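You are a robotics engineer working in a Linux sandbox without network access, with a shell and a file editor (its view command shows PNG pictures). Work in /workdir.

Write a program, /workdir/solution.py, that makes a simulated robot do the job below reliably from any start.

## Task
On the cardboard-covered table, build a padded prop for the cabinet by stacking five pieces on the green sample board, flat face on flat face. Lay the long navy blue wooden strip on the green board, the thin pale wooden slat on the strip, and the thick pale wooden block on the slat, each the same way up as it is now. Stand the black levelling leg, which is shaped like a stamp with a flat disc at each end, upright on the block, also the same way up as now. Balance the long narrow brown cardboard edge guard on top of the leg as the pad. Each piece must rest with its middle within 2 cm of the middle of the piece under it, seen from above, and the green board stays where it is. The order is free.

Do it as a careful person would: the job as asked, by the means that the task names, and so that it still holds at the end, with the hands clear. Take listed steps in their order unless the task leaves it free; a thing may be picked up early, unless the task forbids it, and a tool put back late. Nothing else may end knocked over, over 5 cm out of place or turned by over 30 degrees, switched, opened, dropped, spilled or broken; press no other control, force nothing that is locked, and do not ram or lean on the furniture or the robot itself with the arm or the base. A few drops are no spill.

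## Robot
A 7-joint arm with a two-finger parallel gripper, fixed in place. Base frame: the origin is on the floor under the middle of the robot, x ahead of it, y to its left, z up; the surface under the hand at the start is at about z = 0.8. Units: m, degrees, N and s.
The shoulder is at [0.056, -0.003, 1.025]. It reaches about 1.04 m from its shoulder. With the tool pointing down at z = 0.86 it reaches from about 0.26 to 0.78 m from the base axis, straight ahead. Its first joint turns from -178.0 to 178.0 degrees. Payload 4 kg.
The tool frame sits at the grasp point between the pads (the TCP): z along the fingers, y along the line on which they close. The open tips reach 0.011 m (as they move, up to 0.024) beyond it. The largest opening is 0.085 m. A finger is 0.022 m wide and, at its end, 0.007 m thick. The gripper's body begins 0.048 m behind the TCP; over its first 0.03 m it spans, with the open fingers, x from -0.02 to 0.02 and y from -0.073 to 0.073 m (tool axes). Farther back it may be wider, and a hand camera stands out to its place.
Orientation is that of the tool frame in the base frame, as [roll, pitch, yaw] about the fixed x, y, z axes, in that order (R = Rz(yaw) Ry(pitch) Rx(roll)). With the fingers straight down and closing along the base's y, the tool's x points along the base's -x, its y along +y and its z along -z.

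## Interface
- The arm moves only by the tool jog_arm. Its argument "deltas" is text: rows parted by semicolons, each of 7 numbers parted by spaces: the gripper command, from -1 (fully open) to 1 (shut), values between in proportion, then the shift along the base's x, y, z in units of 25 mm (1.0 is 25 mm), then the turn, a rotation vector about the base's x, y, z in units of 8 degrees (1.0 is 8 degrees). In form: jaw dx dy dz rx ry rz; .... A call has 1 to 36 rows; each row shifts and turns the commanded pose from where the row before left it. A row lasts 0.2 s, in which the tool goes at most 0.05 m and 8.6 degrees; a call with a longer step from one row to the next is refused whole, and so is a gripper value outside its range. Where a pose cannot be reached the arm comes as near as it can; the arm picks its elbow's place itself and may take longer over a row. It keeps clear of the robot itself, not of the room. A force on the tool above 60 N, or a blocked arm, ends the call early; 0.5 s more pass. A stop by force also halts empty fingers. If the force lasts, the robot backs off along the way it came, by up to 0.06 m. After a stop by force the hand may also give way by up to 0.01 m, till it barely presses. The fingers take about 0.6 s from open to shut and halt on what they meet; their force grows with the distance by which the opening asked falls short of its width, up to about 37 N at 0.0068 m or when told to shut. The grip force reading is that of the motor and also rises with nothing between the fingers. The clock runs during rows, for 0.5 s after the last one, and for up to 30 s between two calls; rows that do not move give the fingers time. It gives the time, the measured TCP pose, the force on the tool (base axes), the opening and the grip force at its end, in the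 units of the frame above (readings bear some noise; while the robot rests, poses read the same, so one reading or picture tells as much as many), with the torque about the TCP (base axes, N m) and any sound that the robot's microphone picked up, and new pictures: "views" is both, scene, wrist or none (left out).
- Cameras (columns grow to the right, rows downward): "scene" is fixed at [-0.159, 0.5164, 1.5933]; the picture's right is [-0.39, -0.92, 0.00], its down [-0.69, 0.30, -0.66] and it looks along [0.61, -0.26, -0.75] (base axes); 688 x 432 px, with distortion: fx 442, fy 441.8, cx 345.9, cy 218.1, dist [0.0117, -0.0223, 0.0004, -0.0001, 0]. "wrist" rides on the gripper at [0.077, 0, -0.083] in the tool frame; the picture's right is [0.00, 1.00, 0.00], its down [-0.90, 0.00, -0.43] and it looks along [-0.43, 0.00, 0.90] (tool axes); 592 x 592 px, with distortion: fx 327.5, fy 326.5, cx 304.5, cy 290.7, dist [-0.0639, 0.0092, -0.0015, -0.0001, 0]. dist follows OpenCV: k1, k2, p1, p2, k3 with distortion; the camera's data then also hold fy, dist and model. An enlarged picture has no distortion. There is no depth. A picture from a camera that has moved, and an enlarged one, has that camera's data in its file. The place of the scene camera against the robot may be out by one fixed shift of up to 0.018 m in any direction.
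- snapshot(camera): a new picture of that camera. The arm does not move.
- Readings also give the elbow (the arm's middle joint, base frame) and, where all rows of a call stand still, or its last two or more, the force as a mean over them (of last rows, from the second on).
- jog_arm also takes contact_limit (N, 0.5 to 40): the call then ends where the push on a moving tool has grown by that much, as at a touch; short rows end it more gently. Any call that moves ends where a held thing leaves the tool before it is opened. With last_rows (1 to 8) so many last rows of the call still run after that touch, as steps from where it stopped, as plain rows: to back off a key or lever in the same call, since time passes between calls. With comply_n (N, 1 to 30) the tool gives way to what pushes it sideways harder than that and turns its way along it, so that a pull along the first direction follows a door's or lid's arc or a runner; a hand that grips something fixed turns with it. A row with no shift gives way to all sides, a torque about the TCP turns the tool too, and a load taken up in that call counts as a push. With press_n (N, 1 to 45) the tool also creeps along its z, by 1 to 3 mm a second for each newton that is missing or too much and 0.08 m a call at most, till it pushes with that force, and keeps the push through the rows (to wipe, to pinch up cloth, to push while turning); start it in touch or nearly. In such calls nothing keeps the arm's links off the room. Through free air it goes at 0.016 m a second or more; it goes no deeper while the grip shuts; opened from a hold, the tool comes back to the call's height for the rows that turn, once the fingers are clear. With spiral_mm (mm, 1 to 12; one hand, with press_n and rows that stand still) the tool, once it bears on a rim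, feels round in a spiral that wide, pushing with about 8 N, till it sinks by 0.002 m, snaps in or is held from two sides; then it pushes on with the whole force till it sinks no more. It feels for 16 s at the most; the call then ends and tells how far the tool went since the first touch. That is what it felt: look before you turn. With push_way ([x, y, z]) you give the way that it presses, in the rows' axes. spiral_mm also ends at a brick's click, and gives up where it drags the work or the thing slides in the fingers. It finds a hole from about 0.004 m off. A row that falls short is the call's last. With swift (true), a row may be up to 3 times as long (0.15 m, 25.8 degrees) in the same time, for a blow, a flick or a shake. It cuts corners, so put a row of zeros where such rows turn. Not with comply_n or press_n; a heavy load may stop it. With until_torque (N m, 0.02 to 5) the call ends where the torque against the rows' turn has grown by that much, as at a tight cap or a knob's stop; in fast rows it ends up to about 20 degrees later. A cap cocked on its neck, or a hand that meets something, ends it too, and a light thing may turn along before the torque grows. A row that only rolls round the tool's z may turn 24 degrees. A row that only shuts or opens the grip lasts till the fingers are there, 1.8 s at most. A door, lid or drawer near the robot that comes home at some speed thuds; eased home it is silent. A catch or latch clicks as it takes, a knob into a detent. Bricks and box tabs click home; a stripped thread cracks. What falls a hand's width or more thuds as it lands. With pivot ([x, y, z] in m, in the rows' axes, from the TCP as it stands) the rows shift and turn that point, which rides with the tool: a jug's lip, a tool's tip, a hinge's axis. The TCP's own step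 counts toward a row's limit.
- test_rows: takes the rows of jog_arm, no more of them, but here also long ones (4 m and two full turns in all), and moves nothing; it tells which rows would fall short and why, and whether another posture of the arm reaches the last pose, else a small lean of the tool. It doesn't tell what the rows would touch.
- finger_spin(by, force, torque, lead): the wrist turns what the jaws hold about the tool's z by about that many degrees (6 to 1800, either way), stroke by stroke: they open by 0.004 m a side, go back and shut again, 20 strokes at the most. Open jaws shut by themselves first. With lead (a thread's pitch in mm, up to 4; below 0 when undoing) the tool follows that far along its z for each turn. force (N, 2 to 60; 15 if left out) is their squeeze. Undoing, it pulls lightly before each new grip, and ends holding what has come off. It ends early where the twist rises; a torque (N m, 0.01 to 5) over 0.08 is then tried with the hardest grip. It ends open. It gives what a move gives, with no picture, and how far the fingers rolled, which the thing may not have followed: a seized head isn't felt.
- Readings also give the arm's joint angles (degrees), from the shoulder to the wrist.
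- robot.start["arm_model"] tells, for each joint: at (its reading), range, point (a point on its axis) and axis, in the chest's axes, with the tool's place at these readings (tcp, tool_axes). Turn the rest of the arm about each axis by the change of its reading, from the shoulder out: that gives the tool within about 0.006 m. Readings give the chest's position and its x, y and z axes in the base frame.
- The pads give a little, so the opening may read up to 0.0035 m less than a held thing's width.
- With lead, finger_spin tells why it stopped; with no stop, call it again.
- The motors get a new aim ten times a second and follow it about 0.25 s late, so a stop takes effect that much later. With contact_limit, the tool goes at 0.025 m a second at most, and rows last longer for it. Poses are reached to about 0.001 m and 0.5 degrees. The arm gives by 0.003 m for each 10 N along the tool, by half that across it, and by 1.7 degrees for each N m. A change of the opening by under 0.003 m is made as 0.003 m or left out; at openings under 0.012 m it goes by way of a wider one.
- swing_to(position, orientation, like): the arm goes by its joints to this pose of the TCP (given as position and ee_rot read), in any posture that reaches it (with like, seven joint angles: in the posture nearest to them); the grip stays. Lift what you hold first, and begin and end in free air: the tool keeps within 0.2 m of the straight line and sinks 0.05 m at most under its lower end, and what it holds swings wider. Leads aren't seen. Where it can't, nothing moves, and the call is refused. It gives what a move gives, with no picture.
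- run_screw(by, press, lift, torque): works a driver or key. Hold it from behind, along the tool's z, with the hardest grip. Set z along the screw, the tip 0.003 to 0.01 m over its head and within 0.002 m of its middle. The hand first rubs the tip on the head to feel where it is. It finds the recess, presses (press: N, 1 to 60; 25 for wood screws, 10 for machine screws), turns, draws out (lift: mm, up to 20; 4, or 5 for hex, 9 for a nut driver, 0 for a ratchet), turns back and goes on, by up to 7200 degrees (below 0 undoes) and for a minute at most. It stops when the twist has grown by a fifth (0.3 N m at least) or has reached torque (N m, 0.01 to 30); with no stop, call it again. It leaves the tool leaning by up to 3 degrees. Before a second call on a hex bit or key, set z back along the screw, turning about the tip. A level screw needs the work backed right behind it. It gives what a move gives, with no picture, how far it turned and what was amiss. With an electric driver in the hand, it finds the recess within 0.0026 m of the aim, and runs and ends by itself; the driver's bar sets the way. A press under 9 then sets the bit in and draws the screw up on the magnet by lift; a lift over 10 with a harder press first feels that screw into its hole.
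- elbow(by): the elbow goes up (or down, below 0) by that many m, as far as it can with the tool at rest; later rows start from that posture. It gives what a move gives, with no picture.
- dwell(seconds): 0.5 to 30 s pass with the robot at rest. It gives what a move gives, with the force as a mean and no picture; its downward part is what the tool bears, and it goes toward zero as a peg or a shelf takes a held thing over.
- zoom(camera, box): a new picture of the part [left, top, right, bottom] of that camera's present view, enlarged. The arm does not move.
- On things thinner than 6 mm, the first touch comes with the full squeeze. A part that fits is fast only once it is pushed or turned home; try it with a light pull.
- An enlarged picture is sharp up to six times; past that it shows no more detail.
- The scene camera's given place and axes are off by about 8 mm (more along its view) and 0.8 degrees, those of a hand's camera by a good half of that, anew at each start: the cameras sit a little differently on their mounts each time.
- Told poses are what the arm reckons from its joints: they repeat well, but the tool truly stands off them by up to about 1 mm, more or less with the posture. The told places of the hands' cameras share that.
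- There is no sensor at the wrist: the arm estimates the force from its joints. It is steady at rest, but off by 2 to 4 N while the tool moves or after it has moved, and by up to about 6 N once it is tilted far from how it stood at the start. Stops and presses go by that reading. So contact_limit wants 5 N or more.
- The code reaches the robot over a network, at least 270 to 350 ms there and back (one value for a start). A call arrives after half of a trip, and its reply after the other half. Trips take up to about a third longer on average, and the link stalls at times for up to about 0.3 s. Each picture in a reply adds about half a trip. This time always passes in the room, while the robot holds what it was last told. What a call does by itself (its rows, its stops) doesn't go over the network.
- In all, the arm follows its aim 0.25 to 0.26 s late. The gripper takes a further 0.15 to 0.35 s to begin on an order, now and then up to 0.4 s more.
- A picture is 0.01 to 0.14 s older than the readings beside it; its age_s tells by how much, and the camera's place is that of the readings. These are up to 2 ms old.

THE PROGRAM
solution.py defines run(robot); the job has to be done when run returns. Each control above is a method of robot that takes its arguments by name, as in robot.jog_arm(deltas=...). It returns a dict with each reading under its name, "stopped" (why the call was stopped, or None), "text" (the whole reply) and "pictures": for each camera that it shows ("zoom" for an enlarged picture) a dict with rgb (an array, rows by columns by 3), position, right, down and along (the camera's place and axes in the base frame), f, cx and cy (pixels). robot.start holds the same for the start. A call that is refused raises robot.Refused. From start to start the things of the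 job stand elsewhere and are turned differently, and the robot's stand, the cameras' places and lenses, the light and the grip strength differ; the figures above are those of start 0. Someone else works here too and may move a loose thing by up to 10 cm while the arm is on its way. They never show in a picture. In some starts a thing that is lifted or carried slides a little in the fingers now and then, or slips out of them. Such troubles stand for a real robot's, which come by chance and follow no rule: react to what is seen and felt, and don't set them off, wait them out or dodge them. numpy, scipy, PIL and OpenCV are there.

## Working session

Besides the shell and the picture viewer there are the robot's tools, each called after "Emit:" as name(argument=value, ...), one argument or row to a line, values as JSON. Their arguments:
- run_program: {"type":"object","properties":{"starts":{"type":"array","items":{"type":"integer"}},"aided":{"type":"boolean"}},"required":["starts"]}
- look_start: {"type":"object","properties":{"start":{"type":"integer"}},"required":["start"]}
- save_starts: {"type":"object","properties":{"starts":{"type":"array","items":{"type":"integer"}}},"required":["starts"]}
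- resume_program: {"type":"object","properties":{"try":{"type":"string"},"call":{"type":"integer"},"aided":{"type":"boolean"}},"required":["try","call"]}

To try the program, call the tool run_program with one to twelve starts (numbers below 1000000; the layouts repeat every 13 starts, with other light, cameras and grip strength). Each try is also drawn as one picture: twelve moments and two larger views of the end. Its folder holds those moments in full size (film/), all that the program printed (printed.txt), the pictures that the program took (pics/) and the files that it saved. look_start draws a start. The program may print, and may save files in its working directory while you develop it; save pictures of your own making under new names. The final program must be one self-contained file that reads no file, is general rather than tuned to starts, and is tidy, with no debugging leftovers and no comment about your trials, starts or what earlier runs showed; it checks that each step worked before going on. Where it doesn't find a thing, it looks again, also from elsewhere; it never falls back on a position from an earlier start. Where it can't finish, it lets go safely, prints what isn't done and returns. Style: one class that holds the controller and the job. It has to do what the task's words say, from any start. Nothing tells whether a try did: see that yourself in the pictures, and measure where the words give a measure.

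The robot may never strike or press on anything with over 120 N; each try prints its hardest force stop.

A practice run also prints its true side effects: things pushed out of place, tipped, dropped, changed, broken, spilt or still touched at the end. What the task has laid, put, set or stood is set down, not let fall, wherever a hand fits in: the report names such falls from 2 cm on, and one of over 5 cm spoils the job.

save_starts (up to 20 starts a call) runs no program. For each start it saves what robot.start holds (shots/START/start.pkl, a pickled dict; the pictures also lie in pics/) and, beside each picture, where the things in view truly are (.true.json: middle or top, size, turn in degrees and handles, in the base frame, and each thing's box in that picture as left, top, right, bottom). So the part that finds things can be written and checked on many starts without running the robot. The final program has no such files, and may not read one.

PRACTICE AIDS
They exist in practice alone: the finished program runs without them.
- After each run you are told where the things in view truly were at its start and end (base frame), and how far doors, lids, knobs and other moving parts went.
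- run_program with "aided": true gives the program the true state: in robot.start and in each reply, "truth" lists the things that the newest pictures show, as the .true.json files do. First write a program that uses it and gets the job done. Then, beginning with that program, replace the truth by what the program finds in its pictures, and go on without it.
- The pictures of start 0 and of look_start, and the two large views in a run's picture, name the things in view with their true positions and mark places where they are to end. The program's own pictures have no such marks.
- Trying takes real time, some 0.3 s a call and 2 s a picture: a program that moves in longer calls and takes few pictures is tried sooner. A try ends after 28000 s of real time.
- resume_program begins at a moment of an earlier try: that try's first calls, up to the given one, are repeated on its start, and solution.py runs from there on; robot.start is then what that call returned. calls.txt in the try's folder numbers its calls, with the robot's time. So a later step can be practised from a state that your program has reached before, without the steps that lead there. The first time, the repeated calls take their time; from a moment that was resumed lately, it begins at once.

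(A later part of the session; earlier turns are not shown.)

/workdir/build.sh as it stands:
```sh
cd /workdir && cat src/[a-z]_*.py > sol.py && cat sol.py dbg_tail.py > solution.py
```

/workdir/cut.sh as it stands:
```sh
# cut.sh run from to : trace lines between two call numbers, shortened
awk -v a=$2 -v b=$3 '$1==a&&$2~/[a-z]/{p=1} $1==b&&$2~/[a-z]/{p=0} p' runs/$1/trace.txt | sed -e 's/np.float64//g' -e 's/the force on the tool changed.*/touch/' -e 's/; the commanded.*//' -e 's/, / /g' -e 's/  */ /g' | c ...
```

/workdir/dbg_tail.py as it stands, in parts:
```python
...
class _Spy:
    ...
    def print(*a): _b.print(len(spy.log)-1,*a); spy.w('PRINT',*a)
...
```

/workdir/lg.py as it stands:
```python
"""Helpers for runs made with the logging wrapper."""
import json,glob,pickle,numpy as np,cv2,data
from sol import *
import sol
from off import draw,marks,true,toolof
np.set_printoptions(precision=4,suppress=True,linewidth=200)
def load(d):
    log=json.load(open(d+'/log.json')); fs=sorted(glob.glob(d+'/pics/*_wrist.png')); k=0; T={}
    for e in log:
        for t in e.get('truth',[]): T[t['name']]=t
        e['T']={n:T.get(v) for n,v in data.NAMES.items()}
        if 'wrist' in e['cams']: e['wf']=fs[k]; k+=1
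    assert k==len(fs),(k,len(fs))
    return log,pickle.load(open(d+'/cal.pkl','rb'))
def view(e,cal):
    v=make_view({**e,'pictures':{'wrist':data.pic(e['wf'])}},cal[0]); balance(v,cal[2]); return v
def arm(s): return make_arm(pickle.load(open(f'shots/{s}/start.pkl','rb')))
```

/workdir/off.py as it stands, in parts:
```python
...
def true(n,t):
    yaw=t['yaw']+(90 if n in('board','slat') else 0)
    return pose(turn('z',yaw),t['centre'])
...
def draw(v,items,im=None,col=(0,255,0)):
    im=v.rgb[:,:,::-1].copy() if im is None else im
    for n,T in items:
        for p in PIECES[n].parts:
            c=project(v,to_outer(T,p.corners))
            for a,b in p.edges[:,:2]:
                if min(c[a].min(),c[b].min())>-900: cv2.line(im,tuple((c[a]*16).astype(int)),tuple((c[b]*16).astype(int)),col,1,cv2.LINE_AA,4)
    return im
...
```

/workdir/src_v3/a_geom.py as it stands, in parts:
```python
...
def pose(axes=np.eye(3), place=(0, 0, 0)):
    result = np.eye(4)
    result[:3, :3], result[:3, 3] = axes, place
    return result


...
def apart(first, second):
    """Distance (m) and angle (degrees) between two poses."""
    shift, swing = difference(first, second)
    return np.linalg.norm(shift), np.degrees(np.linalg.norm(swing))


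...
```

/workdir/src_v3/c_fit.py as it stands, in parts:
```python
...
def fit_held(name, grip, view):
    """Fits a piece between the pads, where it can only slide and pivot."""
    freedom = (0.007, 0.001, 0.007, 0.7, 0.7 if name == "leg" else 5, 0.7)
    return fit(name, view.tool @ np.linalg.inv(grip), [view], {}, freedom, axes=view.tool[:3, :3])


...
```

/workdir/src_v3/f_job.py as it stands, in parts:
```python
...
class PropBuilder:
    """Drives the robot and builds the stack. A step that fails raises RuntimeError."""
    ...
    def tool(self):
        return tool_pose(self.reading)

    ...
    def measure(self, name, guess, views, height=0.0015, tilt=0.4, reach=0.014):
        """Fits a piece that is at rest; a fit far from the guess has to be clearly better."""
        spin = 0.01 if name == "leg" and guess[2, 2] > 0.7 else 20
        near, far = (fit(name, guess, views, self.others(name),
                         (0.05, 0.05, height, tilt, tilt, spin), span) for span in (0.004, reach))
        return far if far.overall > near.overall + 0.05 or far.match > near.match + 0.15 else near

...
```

```bash
cd /workdir && sed -n 246,268p runs/013_start3/trace.txt | sed -e 's/np.float64//g' | cut -c1-230; cat t8.py; cat off.py
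```

```text
PLAN slat: slat(r0.59 yaw-140 lean-15 > r0.52 yaw-41 lean-15 z0.839 up0.14 c1.9/3.0)
136 pick/swing/rise 368.3 [0.212, 0.4437, 1.1406] [-179.9, -0.3, 28.5] J [74, 22, 5, 62, -2, 96, -41] F [-1.8, 0.9, 0.8] 0.0851 0.2  
137 pick/swing 374.3 [0.1459, 0.4623, 1.1398] [179.9, 0.1, -60.6] J [79, 22, 0, 62, 0, 96, -140] F [-0.8, 0.2, 0.3] 0.0851 0.2  
138 pick/set_opening 375.5 [0.146, 0.4623, 1.1397] [179.9, 0.1, -60.6] J [79, 22, 0, 62, 0, 96, -140] F [-0.8, 0.1, 0.3] 0.0851 0.1  
139 pick/move 378.3 [0.1808, 0.5536, 0.9224] [-179.9, 14.8, -60.7] J [70, 34, -3, 85, -11, 51, -127] F [-1.4, -0.5, 0.9] 0.0851 0.1  PIC
      fit1 slat m0.85/0.95 s6/7 at [0.1625 0.5827 0.8104] tilt 0.1 moved [-2.9  3.2 -0.3] err [ 1.5 -2.3  1.4] 90
140 pick/move 380.0 [0.1731, 0.5615, 0.8977] [-179.9, 14.8, -60.7] J [71, 36, -3, 86, -12, 48, -127] F [-1.2, 0.4, 1.9] 0.0851 0.0  PIC
      fit1 slat m0.78/0.93 s5/6 at [0.1621 0.5832 0.8103] tilt 0.1 moved [-0.4  0.6 -0.1] err [ 1.1 -1.8  1.3] 90
141 pick/move 381.6 [0.1693, 0.5707, 0.8639] [179.7, 15.1, -60.9] J [71, 40, -4, 86, -12, 44, -126] F [-0.8, 0.3, 0.3] 0.0851 0.1  PIC
      fit1 slat m0.73/0.96 s4/5 at [0.1619 0.5831 0.8098] tilt 0.1 moved [-0.2 -0.1 -0.4] err [ 0.9 -1.9  0.8] 90
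142 pick/move 383.0 [0.1685, 0.5718, 0.8642] [-179.8, 14.9, -60.7] J [72, 40, -3, 86, -12, 44, -127] F [-1.1, -0.3, 0.5] 0.0851 0.0  
143 pick 386.3 [0.1645, 0.5791, 0.8242] [179.8, 14.9, -60.7] J [72, 44, -4, 87, -13, 40, -126] F [-1.1, 0.3, -0.7] 0.0851 0.1  
144 pick/set_opening 388.4 [0.1645, 0.579, 0.8246] [179.8, 14.9, -60.7] J [72, 44, -4, 87, -13, 40, -126] F [-0.9, 1.4, -0.2] 0.0598 22.9  PIC
145 carry/carry/move 390.9 [0.1646, 0.5784, 0.9981] [179.8, 14.9, -60.7] J [73, 33, -1, 73, -11, 65, -131] F [-0.6, 0.6, 0.4] 0.0598 22.4  PIC
      held1 True slat m0.97/1.00 s18/18 at [0.1664 0.5744 0.9821] tilt 3.3 moved [ 4.2 -8.2 -1.2] err [ 5.4 -9.6 -0.9] 90
146 carry/carry/move 396.0 [0.2247, 0.4884, 0.9976] [179.8, 11.8, 30.0] J [57, 39, -22, 62, 5, 89, -45] F [-1.4, -0.3, 0.3] 0.0598 23.1  PIC
      held1 True slat m0.97/1.00 s19/19 at [0.2297 0.4901 0.9822] tilt 0.0 moved [ 0.3 -0.5  0.3] err [ 9.7  4.1 -0.8] 93
      fit1 strip m0.75/0.85 s19/19 at [0.2308 0.4902 0.8285] tilt 0.0 moved [ 1.4 -0.2 -0.5] err [ 1.8 -1.8  7.5] 0
147 lower/move 398.2 [0.2247, 0.4889, 0.8883] [179.8, 11.8, 30.0] J [57, 45, -20, 74, 7, 73, -45] F [-1.4, 0.5, -0.3] 0.0598 22.5  
148 lower 404.5 [0.2247, 0.4895, 0.8557] [179.8, 12.0, 30.0] J [57, 47, -20, 76, 7, 69, -45] F [-1.9, 1.8, 2.1] 0.0598 22.8 stopped in row 27: the force on the tool changed by as much as was asked; the commanded pose now lies on t
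149 let_go/set_opening 406.2 [0.2245, 0.4892, 0.8557] [180.0, 11.4, 30.1] J [57, 47, -20, 76, 7, 68, -45] F [-2.3, 1.5, 1.6] 0.0851 0.0  
150 move 408.0 [0.2415, 0.4987, 0.9538] [180.0, 11.4, 30.1] J [56, 43, -20, 64, 6, 84, -43] F [-0.3, 0.1, 0.6] 0.0851 0.1  PIC
      fit1 slat m0.67/0.79 s16/23 at [0.2219 0.4872 0.846 ] tilt 0.0 moved [-7.5 -3.2 -2.1] err [1.9 0.2 6. ] 90
"""Held fits over logged runs."""
from lg import *
import sys,time
class R:
    class Refused(Exception): pass
W={'strip':.076,'slat':.06,'block':.044,'leg':.036,'guard':.028}
rng=np.random.default_rng(0); E={}
for d in sys.argv[1:]:
    L,cal=load(d); r=R(); r.start=pickle.load(open('shots/0/start.pkl','rb')); j=PropBuilder(r); out=[]; name=None
    for k,e in enumerate(L):
        if 'wf' not in e or e['grasp_force']<10: continue
        v=view(e,cal); t=time.time()
        if e['tag'].startswith('pick'):
            name=min(W,key=lambda n:abs(W[n]-e['grip_width'])); j.grasp=SimpleNamespace()
            j.at={n:true(n,x) for n,x in e['T'].items() if x}; j.at[name]=j.measure(name,j.at[name],[view([x for x in L[:k] if 'wf' in x][-1],cal)],0.001,3 if e['T'][name]['tilt']%90>1 else .4).frame
            try: j.take_hold(name,v); ok=True
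            except RuntimeError: out.append(f"{e['n']} {name} REFUSED"); j.held=None; continue
        elif j.held: ok=j.measure_held(v)
        else: continue
        T=j.at[name]
        err=np.linalg.norm(T[:3,3]-e['T'][name]['centre'])*1000; tilt=np.degrees(np.arccos(min(1,T[2,2])))
        tt=abs(e['T'][name]['tilt']-(90 if name=='slat' else 0)); E.setdefault(name,[]).append(err)
        if not ok or err>3 or tilt>2 or tt>2: out.append(f"{e['n']} {name} {ok} err{err:.0f} tilt{tilt:.0f}/{tt} {time.time()-t:.1f}s")
    print(d,out)
for n,e in E.items(): print(n,len(e),np.percentile(e,[50,90,100]).round(1))
import data,prep,pickle,os,numpy as np,cv2
from sol import *
np.set_printoptions(precision=4,suppress=True,linewidth=200)
RUNS=prep.RUNS
def toolof(e): return pose(Rotation.from_euler('xyz',e['ee_rot'],degrees=True).as_matrix(),e['position'])
def raw(e,m=np.eye(4)): return make_view({**e,'pictures':{'wrist':data.pic(e['wf'])}},m)
CAL=pickle.load(open('cal2.pkl','rb')) if os.path.exists('cal2.pkl') else {}
def view(d,e):
    m,z,t=CAL[d]; v=raw(e,m); balance(v,t); return v
def true(n,t):
    yaw=t['yaw']+(90 if n in('board','slat') else 0)
    return pose(turn('z',yaw),t['centre'])
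def flat(n,t): return t is not None and abs(t['tilt']-(90 if n=='slat' else 0))<2
def draw(v,items,im=None,col=(0,255,0)):
    im=v.rgb[:,:,::-1].copy() if im is None else im
    for n,T in items:
        for p in PIECES[n].parts:
            c=project(v,to_outer(T,p.corners))
            for a,b in p.edges[:,:2]:
                if min(c[a].min(),c[b].min())>-900: cv2.line(im,tuple((c[a]*16).astype(int)),tuple((c[b]*16).astype(int)),col,1,cv2.LINE_AA,4)
    return im
if __name__=='__main__':
    for d in RUNS:
        V=[raw(e) for e in data.run(d) if e['tag']=='survey']
        m,z=calibrate(V,0.8); t=table_tint(V); CAL[d]=(m,z,t); print(d,m[:3,3]*1000,np.degrees(rotation_vector(m[:3,:3])),z,t)
    CAL['runs/006_start5']=CAL['runs/005_start5']
    pickle.dump(CAL,open('cal2.pkl','wb'))
def marks(n,T,v,others,im=None,reach=0.002):
    im=cv2.convertScaleAbs(v.rgb[:,:,::-1],alpha=1.4) if im is None else im
    p,nr=outline(n,T,v,others)
    if len(p):
        o,px=find_edges(n,v,p,nr,reach)
        for u,oo,q in zip(project(v,p),o,px):
            cv2.circle(im,tuple(np.round(u).astype(int)),2,(0,0,255) if np.isnan(oo) else (0,255,0) if abs(oo)<2*(0.0004+0.6*q) else (0,255,255),-1)
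    return im
```

```bash
cd /workdir && sh build.sh && cat > t13.py <<'E'
from lg import *
L,cal=load('runs/013_start3')
e=L[144]; v=view(e,cal); T=true('slat',e['T']['slat']); print(e['T']['slat'])
T0=pose(T[:3,:3],[0.1619,0.5831,0.8098])
f=fit_held('slat',np.linalg.inv(T0)@v.tool,v); print(f.match,f.overall,f.support,f.visible,(f.frame-T0)[:3,3]*1000,apart(f.frame,T0))
a=draw(v,[('slat',f.frame)]); a=draw(v,[('slat',T0)],a,(0,0,255))
e=L[145]; v2=view(e,cal); T1=v2.tool@np.linalg.inv(v.tool)@T0
f=fit_held('slat',np.linalg.inv(T0)@v.tool,v2); print(f.match,f.overall,f.support,f.visible,(f.frame-T1)[:3,3]*1000,apart(f.frame,T1))
b=draw(v2,[('slat',f.frame)]); b=draw(v2,[('slat',T1)],b,(0,0,255))
cv2.imwrite('v/a.png',np.hstack([a,b]))
E
python3 t13.py
```

```text
{'name': 'face frame rail', 'centre': [0.161, 0.585, 0.81], 'size': [0.06, 0.019, 0.13], 'yaw': 30.0, 'tilt': 90, 'foot_top_z': [0.8, 0.819]}
0.689279025717223 0.8108108108108109 13.30057032788178 15.273884301537516 [-4.62    9.3036 -0.2091] (np.float64(0.010389682699950352), np.float64(3.4745742077821524))
0.972564118171514 1.0 17.724309432651925 17.724309432651925 [-0.7015  1.1364 -0.8783] (np.float64(0.0015983644068368538), np.float64(0.41160003161680503))
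```

View /workdir/v/a.png

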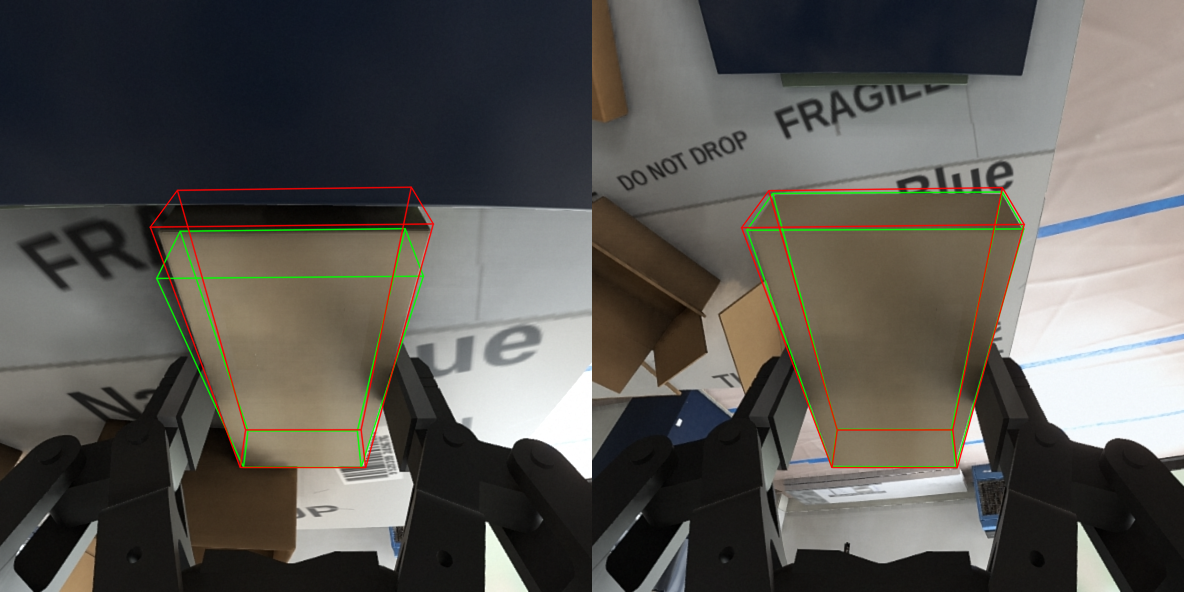

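```bash
cd /workdir && cat > t14.py <<'E'
"""Bias of at-rest held fits, and of lifted ones, against the last free measurement."""
from lg import *
import sys
class R:
    class Refused(Exception): pass
W={'strip':.076,'slat':.06,'block':.044,'leg':.036,'guard':.028}
E={}
for d in sys.argv[1:]:
    L,cal=load(d); r=R(); r.start=pickle.load(open('shots/0/start.pkl','rb')); j=PropBuilder(r)
    for k,e in enumerate(L):
        if 'wf' not in e or e['grasp_force']<10 or not e['tag'].startswith('pick'): continue
        v=view(e,cal)
        name=min(W,key=lambda n:abs(W[n]-e['grip_width']))
        if not flat_(name,e['T'][name]) if False else False: continue
        j.at={n:true(n,x) for n,x in e['T'].items() if x}
        if e['T'][name]['tilt']%90>3 or (name!='slat' and e['T'][name]['tilt']>3): continue
        T=j.measure(name,j.at[name],[view([x for x in L[:k] if 'wf' in x][-1],cal)],0.001,.4).frame
        ih=np.linalg.inv(v.tool)@T; ih[1,3]=0; g=np.linalg.inv(ih)
        f=fit_held(name,g,v); a=apart(f.frame,v.tool@ih)
        e2=L[k+1]
        if 'wf' not in e2 or e2['grasp_force']<10: continue
        v2=view(e2,cal); f2=fit_held(name,g,v2); b=apart(f2.frame,v2.tool@ih)
        E.setdefault(name,[]).append((a[0]*1000,a[1],b[0]*1000,b[1],f.match,f.overall,f2.match,f2.overall))
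        if a[0]>0.003 or b[0]>0.003: print(d,k,name,np.round(E[name][-1],2))
for n,e in E.items(): print(n,len(e)); print(np.percentile(e,[0,50,90,100],axis=0).round(2))
E
python3 t14.py runs/012_* runs/011_* runs/013_*
```

```text
runs/012_start32 35 strip [0.73 0.17 3.61 0.09 0.97 1.   0.97 1.  ]
runs/011_start20 90 guard [8.57 0.28 7.67 0.27 0.87 1.   0.5  0.87]
runs/011_start20 114 guard [8.17 0.36 6.5  0.37 0.87 1.   0.5  0.85]
runs/011_start20 137 guard [7.67 0.4  6.79 0.25 0.87 0.97 0.5  0.88]
runs/011_start20 160 guard [8.13 0.32 6.13 0.16 0.87 1.   0.5  0.86]
runs/011_start21 72 guard [0.63 0.04 3.87 1.7  0.86 1.   0.   0.75]
runs/013_start3 144 slat [10.66  3.42  1.7   0.05  0.68  0.81  0.97  1.  ]
runs/013_start5 39 slat [0.72 0.12 7.42 0.6  0.81 0.87 0.96 0.99]
runs/013_start5 70 slat [2.22 0.49 8.22 3.59 0.04 0.23 0.03 0.07]
strip 38
[[0.13 0.02 0.19 0.04 0.42 0.45 0.48 0.49]
 [0.57 0.14 0.59 0.12 0.74 0.77 0.74 0.8 ]
 [0.86 0.51 1.04 0.37 0.83 0.85 0.82 0.85]
 [1.57 0.68 3.61 0.51 0.97 1.   0.97 1.  ]]
slat 35
[[ 0.17  0.03  0.24  0.05  0.04  0.23  0.03  0.07]
 [ 0.62  0.16  0.66  0.12  0.91  0.92  0.96  0.99]
 [ 0.99  0.3   1.11  0.23  0.97  0.99  0.98  1.  ]
 [10.66  3.42  8.22  3.59  0.98  1.    0.98  1.  ]]
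block 44
[[0.26 0.04 0.31 0.08 0.73 0.86 0.57 0.72]
 [0.69 0.28 0.66 0.33 0.92 0.95 0.92 0.97]
 [0.99 0.39 1.03 0.49 0.95 1.   0.98 1.  ]
 [1.62 0.51 2.52 0.73 0.98 1.   0.98 1.  ]]
leg 29
[[0.28 0.01 0.   0.   0.78 0.88 0.   0.  ]
 [0.74 0.06 0.81 0.06 0.89 0.97 0.95 1.  ]
 [1.33 0.13 1.59 0.12 0.96 1.   0.96 1.  ]
 [2.63 0.19 2.36 0.16 0.96 1.   0.96 1.  ]]
guard 26
[[0.3  0.02 0.18 0.1  0.   0.97 0.   0.75]
 [0.88 0.16 1.18 0.28 0.   1.   0.   0.94]
 [7.9  0.39 6.32 0.7  0.87 1.   0.5  1.  ]
 [8.57 0.64 7.67 1.7  0.87 1.   0.87 1.  ]]
```

```bash
cd /workdir && grep -n "board\|PRINT" runs/013_start3/trace.txt | sed -e 's/np.float64//g' | cut -c1-150 | head -30; echo; grep -n "board\|PRINT" runs/013_start8/trace.txt | sed -e 's/np.float64//g' | cut -c1-150 | head -70
```

```text
10:      fit6 board m0.92/0.94 s252/261 at [0.4374 0.2537 0.8053] tilt 0.0 moved [-1.4 -0.2 -3.4] err [ 1.4 -0.3 -0.7] 0
11:      fit6 board m0.37/0.57 s94/256 at [0.4176 0.2389 0.8057] tilt 0.0 moved [ 2.8  5.1 -3. ] err [-18.4 -15.1  -0.3] 0
12:      fit6 board m0.43/0.45 s96/207 at [0.4172 0.2581 0.8104] tilt 0.1 moved [ 6.4 -7.7  1.7] err [-18.8   4.1   4.4] 0
43:      fit6 board m0.95/0.96 s242/254 at [0.4375 0.2534 0.8053] tilt 0.1 moved [ 0.1 -0.3 -0. ] err [ 1.5 -0.6 -0.7] 0
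71:PRINT Looking again: the block does not lie as it was put.
88:      fit3 board m0.00/0.00 s0/136 at [0.4375 0.2534 0.8053] tilt 0.1 moved [0. 0. 0.] err [ 209.5 -238.6   -0.7] 0
89:      fit3 board m0.00/0.00 s0/136 at [0.4375 0.2534 0.8053] tilt 0.1 moved [0. 0. 0.] err [ 209.5 -238.6   -0.7] 0
90:      fit3 board m0.69/0.81 s115/140 at [0.2297 0.4914 0.806 ] tilt 0.0 moved [ 0.1 -0.2 -2.4] err [ 1.7 -0.6  0. ] 0
91:      fit3 board m0.32/0.42 s46/141 at [0.2077 0.479  0.8107] tilt 0.0 moved [ 6.1 -0.6  2.3] err [-20.3 -13.    4.7] 0
92:      fit3 board m0.34/0.40 s41/120 at [0.2108 0.4977 0.8139] tilt 0.0 moved [  5.2 -13.9   5.5] err [-17.2   5.7   7.9] 0
93:      fit3 board m0.00/0.00 s0/136 at [0.4375 0.2534 0.8053] tilt 0.1 moved [0. 0. 0.] err [ 209.5 -238.6   -0.7] 0
94:      fit3 board m0.71/0.83 s118/141 at [0.2292 0.4921 0.8085] tilt 7.1 moved [-0.4  0.5  0. ] err [1.2 0.1 2.5] 0
95:      fit3 board m0.34/0.44 s48/141 at [0.2075 0.4786 0.8154] tilt 3.4 moved [ 5.9 -1.   6.9] err [-20.5 -13.4   9.4] 0
96:      fit3 board m0.49/0.53 s59/121 at [0.2153 0.4904 0.822 ] tilt 37.2 moved [  9.7 -21.2  13.6] err [-12.7  -1.6  16. ] 0
187:      fit1 board m0.71/0.88 s10/10 at [0.2281 0.4911 0.8086] tilt 7.1 moved [-1.1 -1.   0.2] err [0.1 0.1 2.6] 0
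238:      fit1 board m0.84/0.90 s9/9 at [0.2275 0.4932 0.8086] tilt 7.1 moved [-1.7  1.1  0.2] err [0.5 0.2 2.6] 0
351:      fit3 board m0.52/0.54 s9/14 at [0.2293 0.4931 0.8088] tilt 7.1 moved [0.1 1.  0.3] err [2.3 0.1 2.8] 0
352:PRINT The prop is built.

10:      fit6 board m0.91/0.94 s231/239 at [0.3272 0.2953 0.8055] tilt 0.1 moved [-0.7 -0.8 -2.5] err [ 0.2 -0.7 -0.5] 0
11:      fit6 board m0.33/0.55 s81/242 at [0.3453 0.3118 0.8057] tilt 0.1 moved [-6.6 -4.2 -2.3] err [18.3 15.8 -0.3] 0
12:      fit6 board m0.38/0.41 s80/207 at [0.3256 0.3172 0.8107] tilt 0.1 moved [  1.7 -10.9   2.7] err [-1.4 21.2  4.7] 0
66:PRINT Looking again: the slat slipped out of the fingers.
83:      fit3 board m0.31/0.55 s6/20 at [0.3268 0.2969 0.8051] tilt 0.1 moved [-0.4  1.7 -0.4] err [-0.2  0.9 -0.9] 0
87:PRINT Looking again: there is no clear way to move the slat.
97:      fit3 board m0.65/0.66 s13/19 at [0.3267 0.2967 0.8055] tilt 0.1 moved [-0.5  1.4 -0. ] err [-0.3  0.7 -0.5] 0
98:PRINT Looking again: there is no clear way to move the slat.
108:      fit3 board m0.62/0.71 s15/23 at [0.3272 0.2971 0.805 ] tilt 0.1 moved [-0.   1.8 -0.5] err [ 0.2  1.1 -1. ] 0
109:PRINT Looking again: there is no clear way to move the slat.
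119:      fit3 board m0.74/0.94 s18/24 at [0.3271 0.2973 0.8042] tilt 0.1 moved [-0.1  2.  -1.3] err [ 0.1  1.3 -1.8] 0
120:PRINT Looking again: there is no clear way to move the slat.
130:      fit3 board m0.85/0.97 s12/14 at [0.327  0.2973 0.8039] tilt 0.1 moved [-0.2 -0.1 -0.3] err [-0.   1.3 -2.1] 0
131:PRINT Looking again: there is no clear way to move the slat.
141:      fit3 board m0.70/0.79 s4/5 at [0.3268 0.2968 0.8039] tilt 0.1 moved [-0.2 -0.5 -0. ] err [-0.2  0.8 -2.1] 0
142:PRINT Looking again: there is no clear way to move the slat.
152:      fit3 board m0.64/0.86 s2/2 at [0.3265 0.2985 0.8039] tilt 0.1 moved [-0.3  1.7  0. ] err [-0.5  2.5 -2.1] 0
153:PRINT Looking again: there is no clear way to move the slat.
163:      fit3 board m0.41/0.78 s1/2 at [0.3289 0.2984 0.8039] tilt 0.1 moved [2.2 1.6 0. ] err [ 1.9  2.4 -2.1] 0
164:PRINT Looking again: there is no clear way to move the slat.
174:      fit3 board m0.61/0.89 s3/4 at [0.3285 0.2979 0.804 ] tilt 0.1 moved [1.7 1.1 0.1] err [ 1.5  1.9 -2. ] 0
175:PRINT Looking again: there is no clear way to move the slat.
185:      fit3 board m0.06/0.16 s1/20 at [0.3263 0.2983 0.8039] tilt 0.1 moved [-0.5  1.5 -0. ] err [-0.7  2.3 -2.1] 0
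186:      fit3 board m0.06/0.16 s1/20 at [0.3263 0.2983 0.8039] tilt 0.1 moved [-0.5  1.5 -0. ] err [-0.7  2.3 -2.1] 0
187:      fit3 board m0.06/0.16 s1/20 at [0.3269 0.2991 0.8035] tilt 0.3 moved [ 0.1  2.3 -0.4] err [-0.1  3.1 -2.5] 0
190:      fit3 board m0.06/0.16 s1/20 at [0.3263 0.2983 0.8039] tilt 0.1 moved [-0.5  1.5 -0. ] err [-0.7  2.3 -2.1] 0
191:      fit3 board m0.06/0.16 s1/20 at [0.3269 0.2991 0.8035] tilt 0.3 moved [ 0.1  2.3 -0.4] err [-0.1  3.1 -2.5] 0
232:PRINT Stopping: not found: board.
233:PRINT Not done: the strip is not on the board; the slat is not on the strip; the block is not on the slat; the leg is not on the block; the guard 
```

```bash
cd /workdir && for d in runs/0*; do if [ -f $d/trace.txt ] && grep -q "slipped\|left the tool" $d/trace.txt; then echo "== $d $(grep SABOT $d/printed.txt)"; grep -B3 "PRINT.*slipped" $d/trace.txt | grep -v "^  \|^--" | sed -e 's/np.float64//g' -e 's/; the commanded.*//' -e 's/J \[[^]]*\]//' | cut -c1-220; fi; done
```

```text
== runs/005_start1 
== runs/005_start11 
== runs/005_start5 
== runs/005_start6 
== runs/009_start7 
43 pick/set_opening 131.2 [0.5387, 0.1711, 0.8483] [-179.7, 0.1, -45.0]  F [-1.3, 1.2, 0.9] 0.044 25.8  PIC
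44 carry/move 133.1 [0.5386, 0.1707, 0.9307] [-179.8, 0.3, -45.1]  F [0.9, 2.1, -0.1] 0.0333 0.1 stopped in row 5: the held thing left the tool
PRINT Looking again: the block slipped out of the fingers.
== runs/013_start0 SABOTAGE 0 leg mid 0.5
63 carry 186.7 [0.4974, 0.3478, 1.0102] [179.0, -66.0, 84.2]  F [0.4, 0.7, 0.6] 0.0849 0.1  
64 carry 187.9 [0.4974, 0.3478, 1.0102] [179.0, -66.0, 84.2]  F [0.4, 0.7, 0.6] 0.0849 0.1  
65 carry/carry/move 190.1 [0.4975, 0.3477, 1.0092] [179.0, -66.1, 84.2]  F [0.4, 0.7, 0.7] 0.0 29.6  PIC
PRINT Looking again: the leg slipped out of the fingers.
== runs/013_start1 SABOTAGE 1 leg tip 0.05
70 carry 199.7 [0.5286, 0.662, 0.9231] [179.9, -21.3, 66.8]  F [0.1, 0.2, 0.0] 0.0852 0.0  
71 carry 200.7 [0.5286, 0.662, 0.9231] [179.9, -21.3, 66.8]  F [0.0, 0.2, 0.0] 0.0852 0.1  
72 carry/carry/move 202.7 [0.5277, 0.66, 0.966] [180.0, -21.6, 66.6]  F [0.5, -2.0, 0.4] 0.0 17.2  out of reach, approached as far as the arm can: row 3 (row 3: joint 4 at its end (1 is at the shoulder); short by 0.03 m 
PRINT Looking again: the leg slipped out of the fingers.
== runs/013_start11 SABOTAGE 11 block mid 0.8
78 pick 201.8 [0.5503, 0.589, 0.8714] [-179.6, -66.2, 46.4]  F [2.3, -0.7, 2.1] 0.0852 0.2  
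79 pick/set_opening 203.7 [0.5504, 0.589, 0.8723] [-179.6, -66.2, 46.3]  F [2.0, -0.5, 1.9] 0.036 35.6  PIC
80 carry/carry/move 206.1 [0.5504, 0.589, 1.0085] [-179.7, -66.2, 46.4]  F [1.9, 0.7, 1.9] 0.0 28.9 stopped in row 7: the held thing left the tool
PRINT Looking again: the leg slipped out of the fingers.
108 pick 284.0 [0.4751, 0.4382, 0.8293] [-179.9, -23.9, 102.8]  F [1.6, 1.5, 1.2] 0.0544 0.1  
109 pick/set_opening 285.7 [0.4751, 0.4381, 0.8296] [-179.9, -23.9, 102.8]  F [1.7, 1.2, 1.3] 0.0281 13.2  PIC
110 carry/carry/move 288.1 [0.4747, 0.4375, 1.0097] [179.8, -23.9, 102.8]  F [1.7, 1.4, 0.2] 0.0236 0.0 stopped in row 7: the held thing left the tool
PRINT Looking again: the guard slipped out of the fingers.
== runs/013_start2 SABOTAGE 2 leg lift 0.1
84 carry 235.2 [0.6001, 0.4953, 0.9719] [179.8, -66.2, 39.6]  F [-1.1, -2.2, -3.1] 0.0848 0.1  
85 carry 236.2 [0.6001, 0.4953, 0.972] [179.8, -66.2, 39.6]  F [-1.1, -2.1, -3.1] 0.0848 0.0  
86 carry/carry/move 238.1 [0.6002, 0.4951, 1.0099] [179.9, -66.2, 39.6]  F [1.3, 0.0, -2.0] 0.0 19.8  PIC
PRINT Looking again: the leg slipped out of the fingers.
== runs/013_start5 SABOTAGE 5 guard mid 0.5
53 pick 158.0 [0.5275, 0.123, 0.8477] [-179.9, -0.1, -45.2]  F [-1.1, 1.0, 1.0] 0.0703 0.1  
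54 pick/set_opening 160.4 [0.5274, 0.1231, 0.8477] [-179.8, -0.1, -45.2]  F [-1.4, 1.1, 1.1] 0.0441 28.0  PIC
55 carry/carry/move 162.3 [0.5273, 0.123, 0.9296] [-179.7, -0.2, -45.2]  F [1.3, 1.5, 0.2] 0.0331 0.0 stopped in row 5: the held thing left the tool
PRINT Looking again: the block slipped out of the fingers.
116 carry/move 336.9 [0.3831, 0.3779, 1.0709] [-179.9, -23.8, 101.0]  F [-0.3, 1.8, 0.6] 0.0277 13.2  
117 carry 339.2 [0.3832, 0.3782, 1.0709] [-179.9, -23.8, 101.0]  F [-0.3, 1.7, 1.0] 0.0851 0.2  heard: thud 
118 carry/carry/move 341.1 [0.3832, 0.3782, 1.0709] [-179.9, -23.8, 101.0]  F [-0.3, 1.7, 1.0] 0.0228 0.1  PIC
PRINT Looking again: the guard slipped out of the fingers.
== runs/013_start6 SABOTAGE 6 leg mid 0.7
82 pick/set_opening 242.8 [0.6138, 0.3963, 0.8733] [179.6, -66.3, 63.3]  F [-0.1, -2.2, -0.1] 0.0355 25.3  PIC
83 carry/move 245.2 [0.6138, 0.3961, 1.0087] [179.6, -66.3, 63.4]  F [0.5, -2.2, -1.3] 0.0355 24.6  
84 carry/move 247.2 [0.6034, 0.285, 1.0087] [179.6, -66.0, 60.2]  F [1.4, -1.2, -1.0] 0.0 20.3 stopped in row 6: the held thing left the tool
PRINT Looking again: the leg slipped out of the fingers.
== runs/013_start7 SABOTAGE 7 strip mid 0.6
17 carry/move 52.2 [0.4318, 0.2843, 0.9044] [179.8, -0.3, -73.2]  F [0.8, 2.6, -1.0] 0.076 26.0  
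18 carry 53.9 [0.4313, 0.2842, 0.904] [179.8, -0.3, -73.1]  F [0.6, 1.6, 1.0] 0.0851 0.1  
19 carry/carry/move 56.0 [0.4313, 0.2841, 0.9039] [179.8, -0.3, -73.1]  F [0.6, 1.5, 1.0] 0.0 17.8  PIC
PRINT Looking again: the strip slipped out of the fingers.
== runs/013_start8 SABOTAGE 8 slat mid 0.7
33 carry/move 91.7 [0.2897, 0.361, 0.8833] [179.9, -0.2, 17.7]  F [-0.3, -0.2, -0.5] 0.06 35.1  
34 carry 93.5 [0.2897, 0.3608, 0.8831] [179.9, -0.2, 17.7]  F [-0.3, -0.3, 0.4] 0.0853 0.1  
35 carry/carry/move 95.5 [0.2897, 0.3608, 0.8831] [179.9, -0.1, 17.7]  F [-0.3, -0.3, 0.4] 0.0 28.4  PIC
PRINT Looking again: the slat slipped out of the fingers.
== runs/013_start9 SABOTAGE 9 leg mid 0.3
80 carry 245.5 [0.4467, 0.4273, 1.0098] [-179.7, -66.0, 60.1]  F [1.3, 0.0, -0.5] 0.0848 0.0  heard: thud 
81 carry 246.6 [0.4467, 0.4273, 1.0098] [-179.7, -66.0, 60.1]  F [1.1, 0.1, -0.4] 0.0848 0.1  
82 carry/carry/move 248.9 [0.4467, 0.4273, 1.0098] [-179.7, -66.0, 60.1]  F [1.2, 0.0, -0.4] 0.0 30.9  PIC
PRINT Looking again: the leg slipped out of the fingers.
```

```bash
cd /workdir && sed -n 165,232p runs/013_start8/trace.txt | sed -e 's/np.float64//g' -e 's/J \[[^]]*\]//' -e 's/F \[[^]]*\]//' | cut -c1-150
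```

```text
72 take_stock/tour/swing 212.2 [0.1724, -0.3523, 1.1899] [-180.0, -9.0, -92.2]   0.0853 0.0  
73 take_stock/tour 213.6 [0.1726, -0.3522, 1.1899] [179.7, -9.4, -92.6]   0.0853 0.1  PIC
74 take_stock/tour 216.0 [0.0451, -0.3697, 1.1902] [-179.7, -9.3, -92.2]   0.0853 0.1  PIC
75 take_stock/tour 218.4 [-0.0805, -0.3427, 1.1902] [-179.9, -9.0, -92.1]   0.0853 0.1  PIC
      fit3 leg m0.00/0.00 s0/0 at [0.586  0.6035 0.8535] tilt 0.1 moved [0. 0. 0.] err [ 0.   0.5 -1.5] 0
      fit3 block m0.94/1.00 s7/7 at [0.4547 0.1744 0.8278] tilt 0.4 moved [ 0.8 -0.4 -0. ] err [ 1.7  1.4 -2.2] 0
      fit3 strip m0.71/0.73 s14/17 at [0.3292 0.2956 0.8201] tilt 0.2 moved [ 0.1 -0.7  0.2] err [ 1.2 -0.4 -0.9] 0
      fit3 guard m0.00/0.00 s0/0 at [0.3978 0.5064 0.811 ] tilt 0.3 moved [0. 0. 0.] err [-1.2  0.4 -2. ] 0
      fit3 slat m0.25/0.32 s1/3 at [0.286  0.3747 0.8089] tilt 0.0 moved [-1.9 -0.8 -0. ] err [-1.  -1.3 -0.1] 90
      fit3 board m0.61/0.89 s3/4 at [0.3285 0.2979 0.804 ] tilt 0.1 moved [1.7 1.1 0.1] err [ 1.5  1.9 -2. ] 0
PRINT Looking again: there is no clear way to move the slat.
76 take_stock/tour/swing 224.4 [0.053, -0.3698, 1.19] [179.9, -9.5, -111.1]   0.0853 0.1  
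77 take_stock/tour 225.8 [0.0529, -0.3699, 1.19] [-179.9, -9.0, -111.1]   0.0853 0.0  PIC
78 take_stock/tour 228.2 [-0.0728, -0.3451, 1.1902] [-179.9, -9.0, -111.1]   0.0853 0.0  PIC
79 take_stock/tour 230.6 [-0.1833, -0.2792, 1.1897] [179.8, -9.4, -111.0]   0.0853 0.1  PIC
      fit3 leg m0.00/0.00 s0/0 at [0.586  0.6035 0.8535] tilt 0.1 moved [0. 0. 0.] err [ 0.   0.5 -1.5] 0
      fit3 block m0.73/0.85 s9/10 at [0.4547 0.1739 0.8277] tilt 0.4 moved [ 0.  -0.6 -0. ] err [ 1.7  0.9 -2.3] 0
      fit3 strip m0.22/0.22 s3/14 at [0.328  0.2965 0.8199] tilt 0.2 moved [-1.3  0.9 -0.1] err [-0.   0.5 -1.1] 0
      fit3 guard m0.00/0.00 s0/0 at [0.3978 0.5064 0.811 ] tilt 0.3 moved [0. 0. 0.] err [-1.2  0.4 -2. ] 0
      fit3 slat m0.00/0.00 s0/1 at [0.2878 0.3755 0.8089] tilt 0.0 moved [0. 0. 0.] err [ 0.8 -0.5 -0.1] 90
      fit3 board m0.06/0.16 s1/20 at [0.3263 0.2983 0.8039] tilt 0.1 moved [-0.5  1.5 -0. ] err [-0.7  2.3 -2.1] 0
      fit3 board m0.06/0.16 s1/20 at [0.3263 0.2983 0.8039] tilt 0.1 moved [-0.5  1.5 -0. ] err [-0.7  2.3 -2.1] 0
      fit3 board m0.06/0.16 s1/20 at [0.3269 0.2991 0.8035] tilt 0.3 moved [ 0.1  2.3 -0.4] err [-0.1  3.1 -2.5] 0
      fit3 strip m0.22/0.22 s3/14 at [0.328  0.2965 0.8199] tilt 0.2 moved [-1.3  0.9 -0.1] err [-0.   0.5 -1.1] 0
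      fit3 strip m0.23/0.22 s3/14 at [0.3305 0.2983 0.8187] tilt 0.5 moved [ 1.2  2.7 -1.4] err [ 2.5  2.3 -2.3] 0
      fit3 board m0.06/0.16 s1/20 at [0.3263 0.2983 0.8039] tilt 0.1 moved [-0.5  1.5 -0. ] err [-0.7  2.3 -2.1] 0
      fit3 board m0.06/0.16 s1/20 at [0.3269 0.2991 0.8035] tilt 0.3 moved [ 0.1  2.3 -0.4] err [-0.1  3.1 -2.5] 0
      fit3 strip m0.22/0.22 s3/14 at [0.328  0.2965 0.8199] tilt 0.2 moved [-1.3  0.9 -0.1] err [-0.   0.5 -1.1] 0
      fit3 strip m0.23/0.22 s3/14 at [0.3305 0.2983 0.8187] tilt 0.5 moved [ 1.2  2.7 -1.4] err [ 2.5  2.3 -2.3] 0
80 take_stock/sweep/tour/swing 241.8 [0.3419, 0.3103, 1.1798] [-179.8, 5.0, -162.2]   0.0853 0.0  
81 take_stock/sweep/tour 243.3 [0.3429, 0.311, 1.1808] [179.8, 4.7, -162.3]   0.0853 0.1  PIC
82 take_stock/sweep/tour 246.4 [0.2339, 0.4258, 1.1797] [179.9, -9.7, 157.7]   0.0853 0.1  PIC
83 take_stock/sweep/tour 251.4 [0.2092, 0.4775, 1.1999] [-179.8, -21.8, 72.9]   0.0853 0.0  PIC
84 take_stock/sweep/tour 254.5 [0.3955, 0.3701, 1.2199] [-179.9, -24.9, 47.5]   0.0853 0.0  PIC
85 take_stock/sweep/tour 257.5 [0.5219, 0.1935, 1.1994] [179.8, -22.2, 22.8]   0.0853 0.0  PIC
86 take_stock/sweep/tour 262.5 [0.4662, 0.2143, 1.1803] [180.0, -10.2, -62.3]   0.0853 0.1  PIC
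      fit6 leg m0.95/0.97 s102/104 at [0.5862 0.6033 0.8535] tilt 0.1 moved [ 0.2 -0.2  0. ] err [ 0.2  0.3 -1.5] 0
      fit6 block m0.96/0.96 s116/121 at [0.4528 0.1724 0.8283] tilt 0.3 moved [-1.9 -1.4  0.5] err [-0.2 -0.6 -1.7] 0
      fit6 guard m0.91/0.93 s88/89 at [0.3992 0.5057 0.811 ] tilt 0.4 moved [ 1.4 -0.7 -0. ] err [ 0.2 -0.3 -2. ] 0
      fit6 slat m0.96/0.97 s179/182 at [0.2857 0.3753 0.8093] tilt 0.1 moved [-2.2 -0.1  0.4] err [-1.3 -0.7  0.3] 90
      fit6 strip m0.88/0.92 s206/209 at [0.3278 0.2952 0.8203] tilt 0.1 moved [-0.   2.2  8.8] err [-0.2 -0.8 -0.7] 0
      fit6 strip m0.04/0.49 s10/234 at [0.3481 0.3138 0.8204] tilt 0.0 moved [ 0.3 -3.2  8.9] err [20.1 17.8 -0.6] 0
      fit6 strip m0.03/0.52 s6/201 at [0.3077 0.2768 0.8203] tilt 0.1 moved [3.9 3.8 8.9] err [-20.3 -19.2  -0.7] 0
87 take_stock/sweep/tour/swing 276.6 [0.1495, 0.4104, 1.1805] [179.9, 5.2, -132.2]   0.0853 0.0  
88 take_stock/sweep/tour 278.1 [0.1495, 0.4101, 1.1795] [-180.0, 4.7, -132.2]   0.0853 0.1  PIC
89 take_stock/sweep/tour 281.3 [0.1395, 0.4532, 1.1802] [-179.7, -10.0, -172.6]   0.0853 0.0  PIC
90 take_stock/sweep/tour 286.3 [0.1467, 0.4924, 1.2002] [179.7, -21.9, 102.9]   0.0853 0.0  PIC
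91 take_stock/sweep/tour 289.9 [0.1662, 0.4891, 1.22] [-180.0, -25.2, 77.9]   0.0853 0.1  PIC
92 take_stock/sweep/tour 292.9 [0.3627, 0.3973, 1.1994] [-179.9, -21.8, 52.5]   0.0853 0.2  PIC
93 take_stock/sweep/tour 297.9 [0.3051, 0.3899, 1.1803] [-179.9, -9.9, -32.0]   0.0853 0.0  PIC
      fit6 leg m0.97/0.98 s95/97 at [0.5858 0.6027 0.854 ] tilt 0.1 moved [-0.4 -0.5  0.5] err [-0.2 -0.3 -1. ] 0
      fit6 block m0.93/0.95 s43/45 at [0.4534 0.1718 0.8283] tilt 0.2 moved [ 0.6 -0.7  0.1] err [ 0.4 -1.2 -1.7] 0
      fit6 strip m0.95/0.96 s192/195 at [0.3278 0.2949 0.8203] tilt 0.1 moved [ 0.  -0.3  0. ] err [-0.2 -1.1 -0.7] 0
      fit6 guard m0.91/0.99 s93/101 at [0.3991 0.5051 0.8115] tilt 0.5 moved [-0.1 -0.6  0.5] err [ 0.1 -0.9 -1.5] 0
      fit6 slat m1.00/1.00 s194/194 at [0.2856 0.3751 0.8098] tilt 0.1 moved [-0.1 -0.2  0.5] err [-1.4 -0.9  0.8] 90
94 take_stock/sweep/tour/swing 312.3 [0.4599, 0.1284, 1.1799] [179.9, 5.1, 167.6]   0.0853 0.1  
95 take_stock/sweep/tour 313.8 [0.4593, 0.1276, 1.1799] [179.9, 5.1, 167.6]   0.0853 0.1  PIC
96 take_stock/sweep/tour 317.0 [0.4243, 0.2814, 1.1798] [-179.8, -9.9, 128.1]   0.0853 0.0  PIC
97 take_stock/sweep/tour 322.0 [0.427, 0.3393, 1.2001] [-180.0, -22.1, 42.6]   0.0853 0.1  PIC
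98 take_stock/sweep/tour 325.0 [0.5363, 0.1522, 1.2207] [179.9, -25.2, 17.9]   0.0853 0.0  PIC
99 take_stock/sweep/tour 328.0 [0.5561, -0.0633, 1.1997] [-179.9, -22.0, -7.4]   0.0853 0.1  PIC
100 take_stock/sweep/tour 333.0 [0.5192, -0.0182, 1.1806] [179.9, -10.0, -92.5]   0.0853 0.0  PIC
      fit6 leg m0.92/0.92 s65/69 at [0.586  0.6033 0.8537] tilt 0.1 moved [ 0.2  0.6 -0.3] err [ 0.   0.3 -1.3] 0
      fit6 block m0.90/0.93 s147/151 at [0.4527 0.1729 0.8288] tilt 0.3 moved [-0.7  1.1  0.4] err [-0.3 -0.1 -1.2] 0
      fit6 strip m0.88/0.91 s125/126 at [0.3279 0.2955 0.8207] tilt 0.1 moved [0.  0.5 0.3] err [-0.1 -0.5 -0.3] 0
      fit6 guard m0.88/0.89 s43/45 at [0.3987 0.5061 0.811 ] tilt 0.3 moved [-0.4  1.  -0.5] err [-0.3  0.1 -2. ] 0
      fit6 slat m0.99/1.00 s83/83 at [0.2851 0.3764 0.8082] tilt 0.1 moved [-0.5  1.3 -1.6] err [-1.9  0.4 -0.8] 90
PRINT Stopping: not found: board.
```

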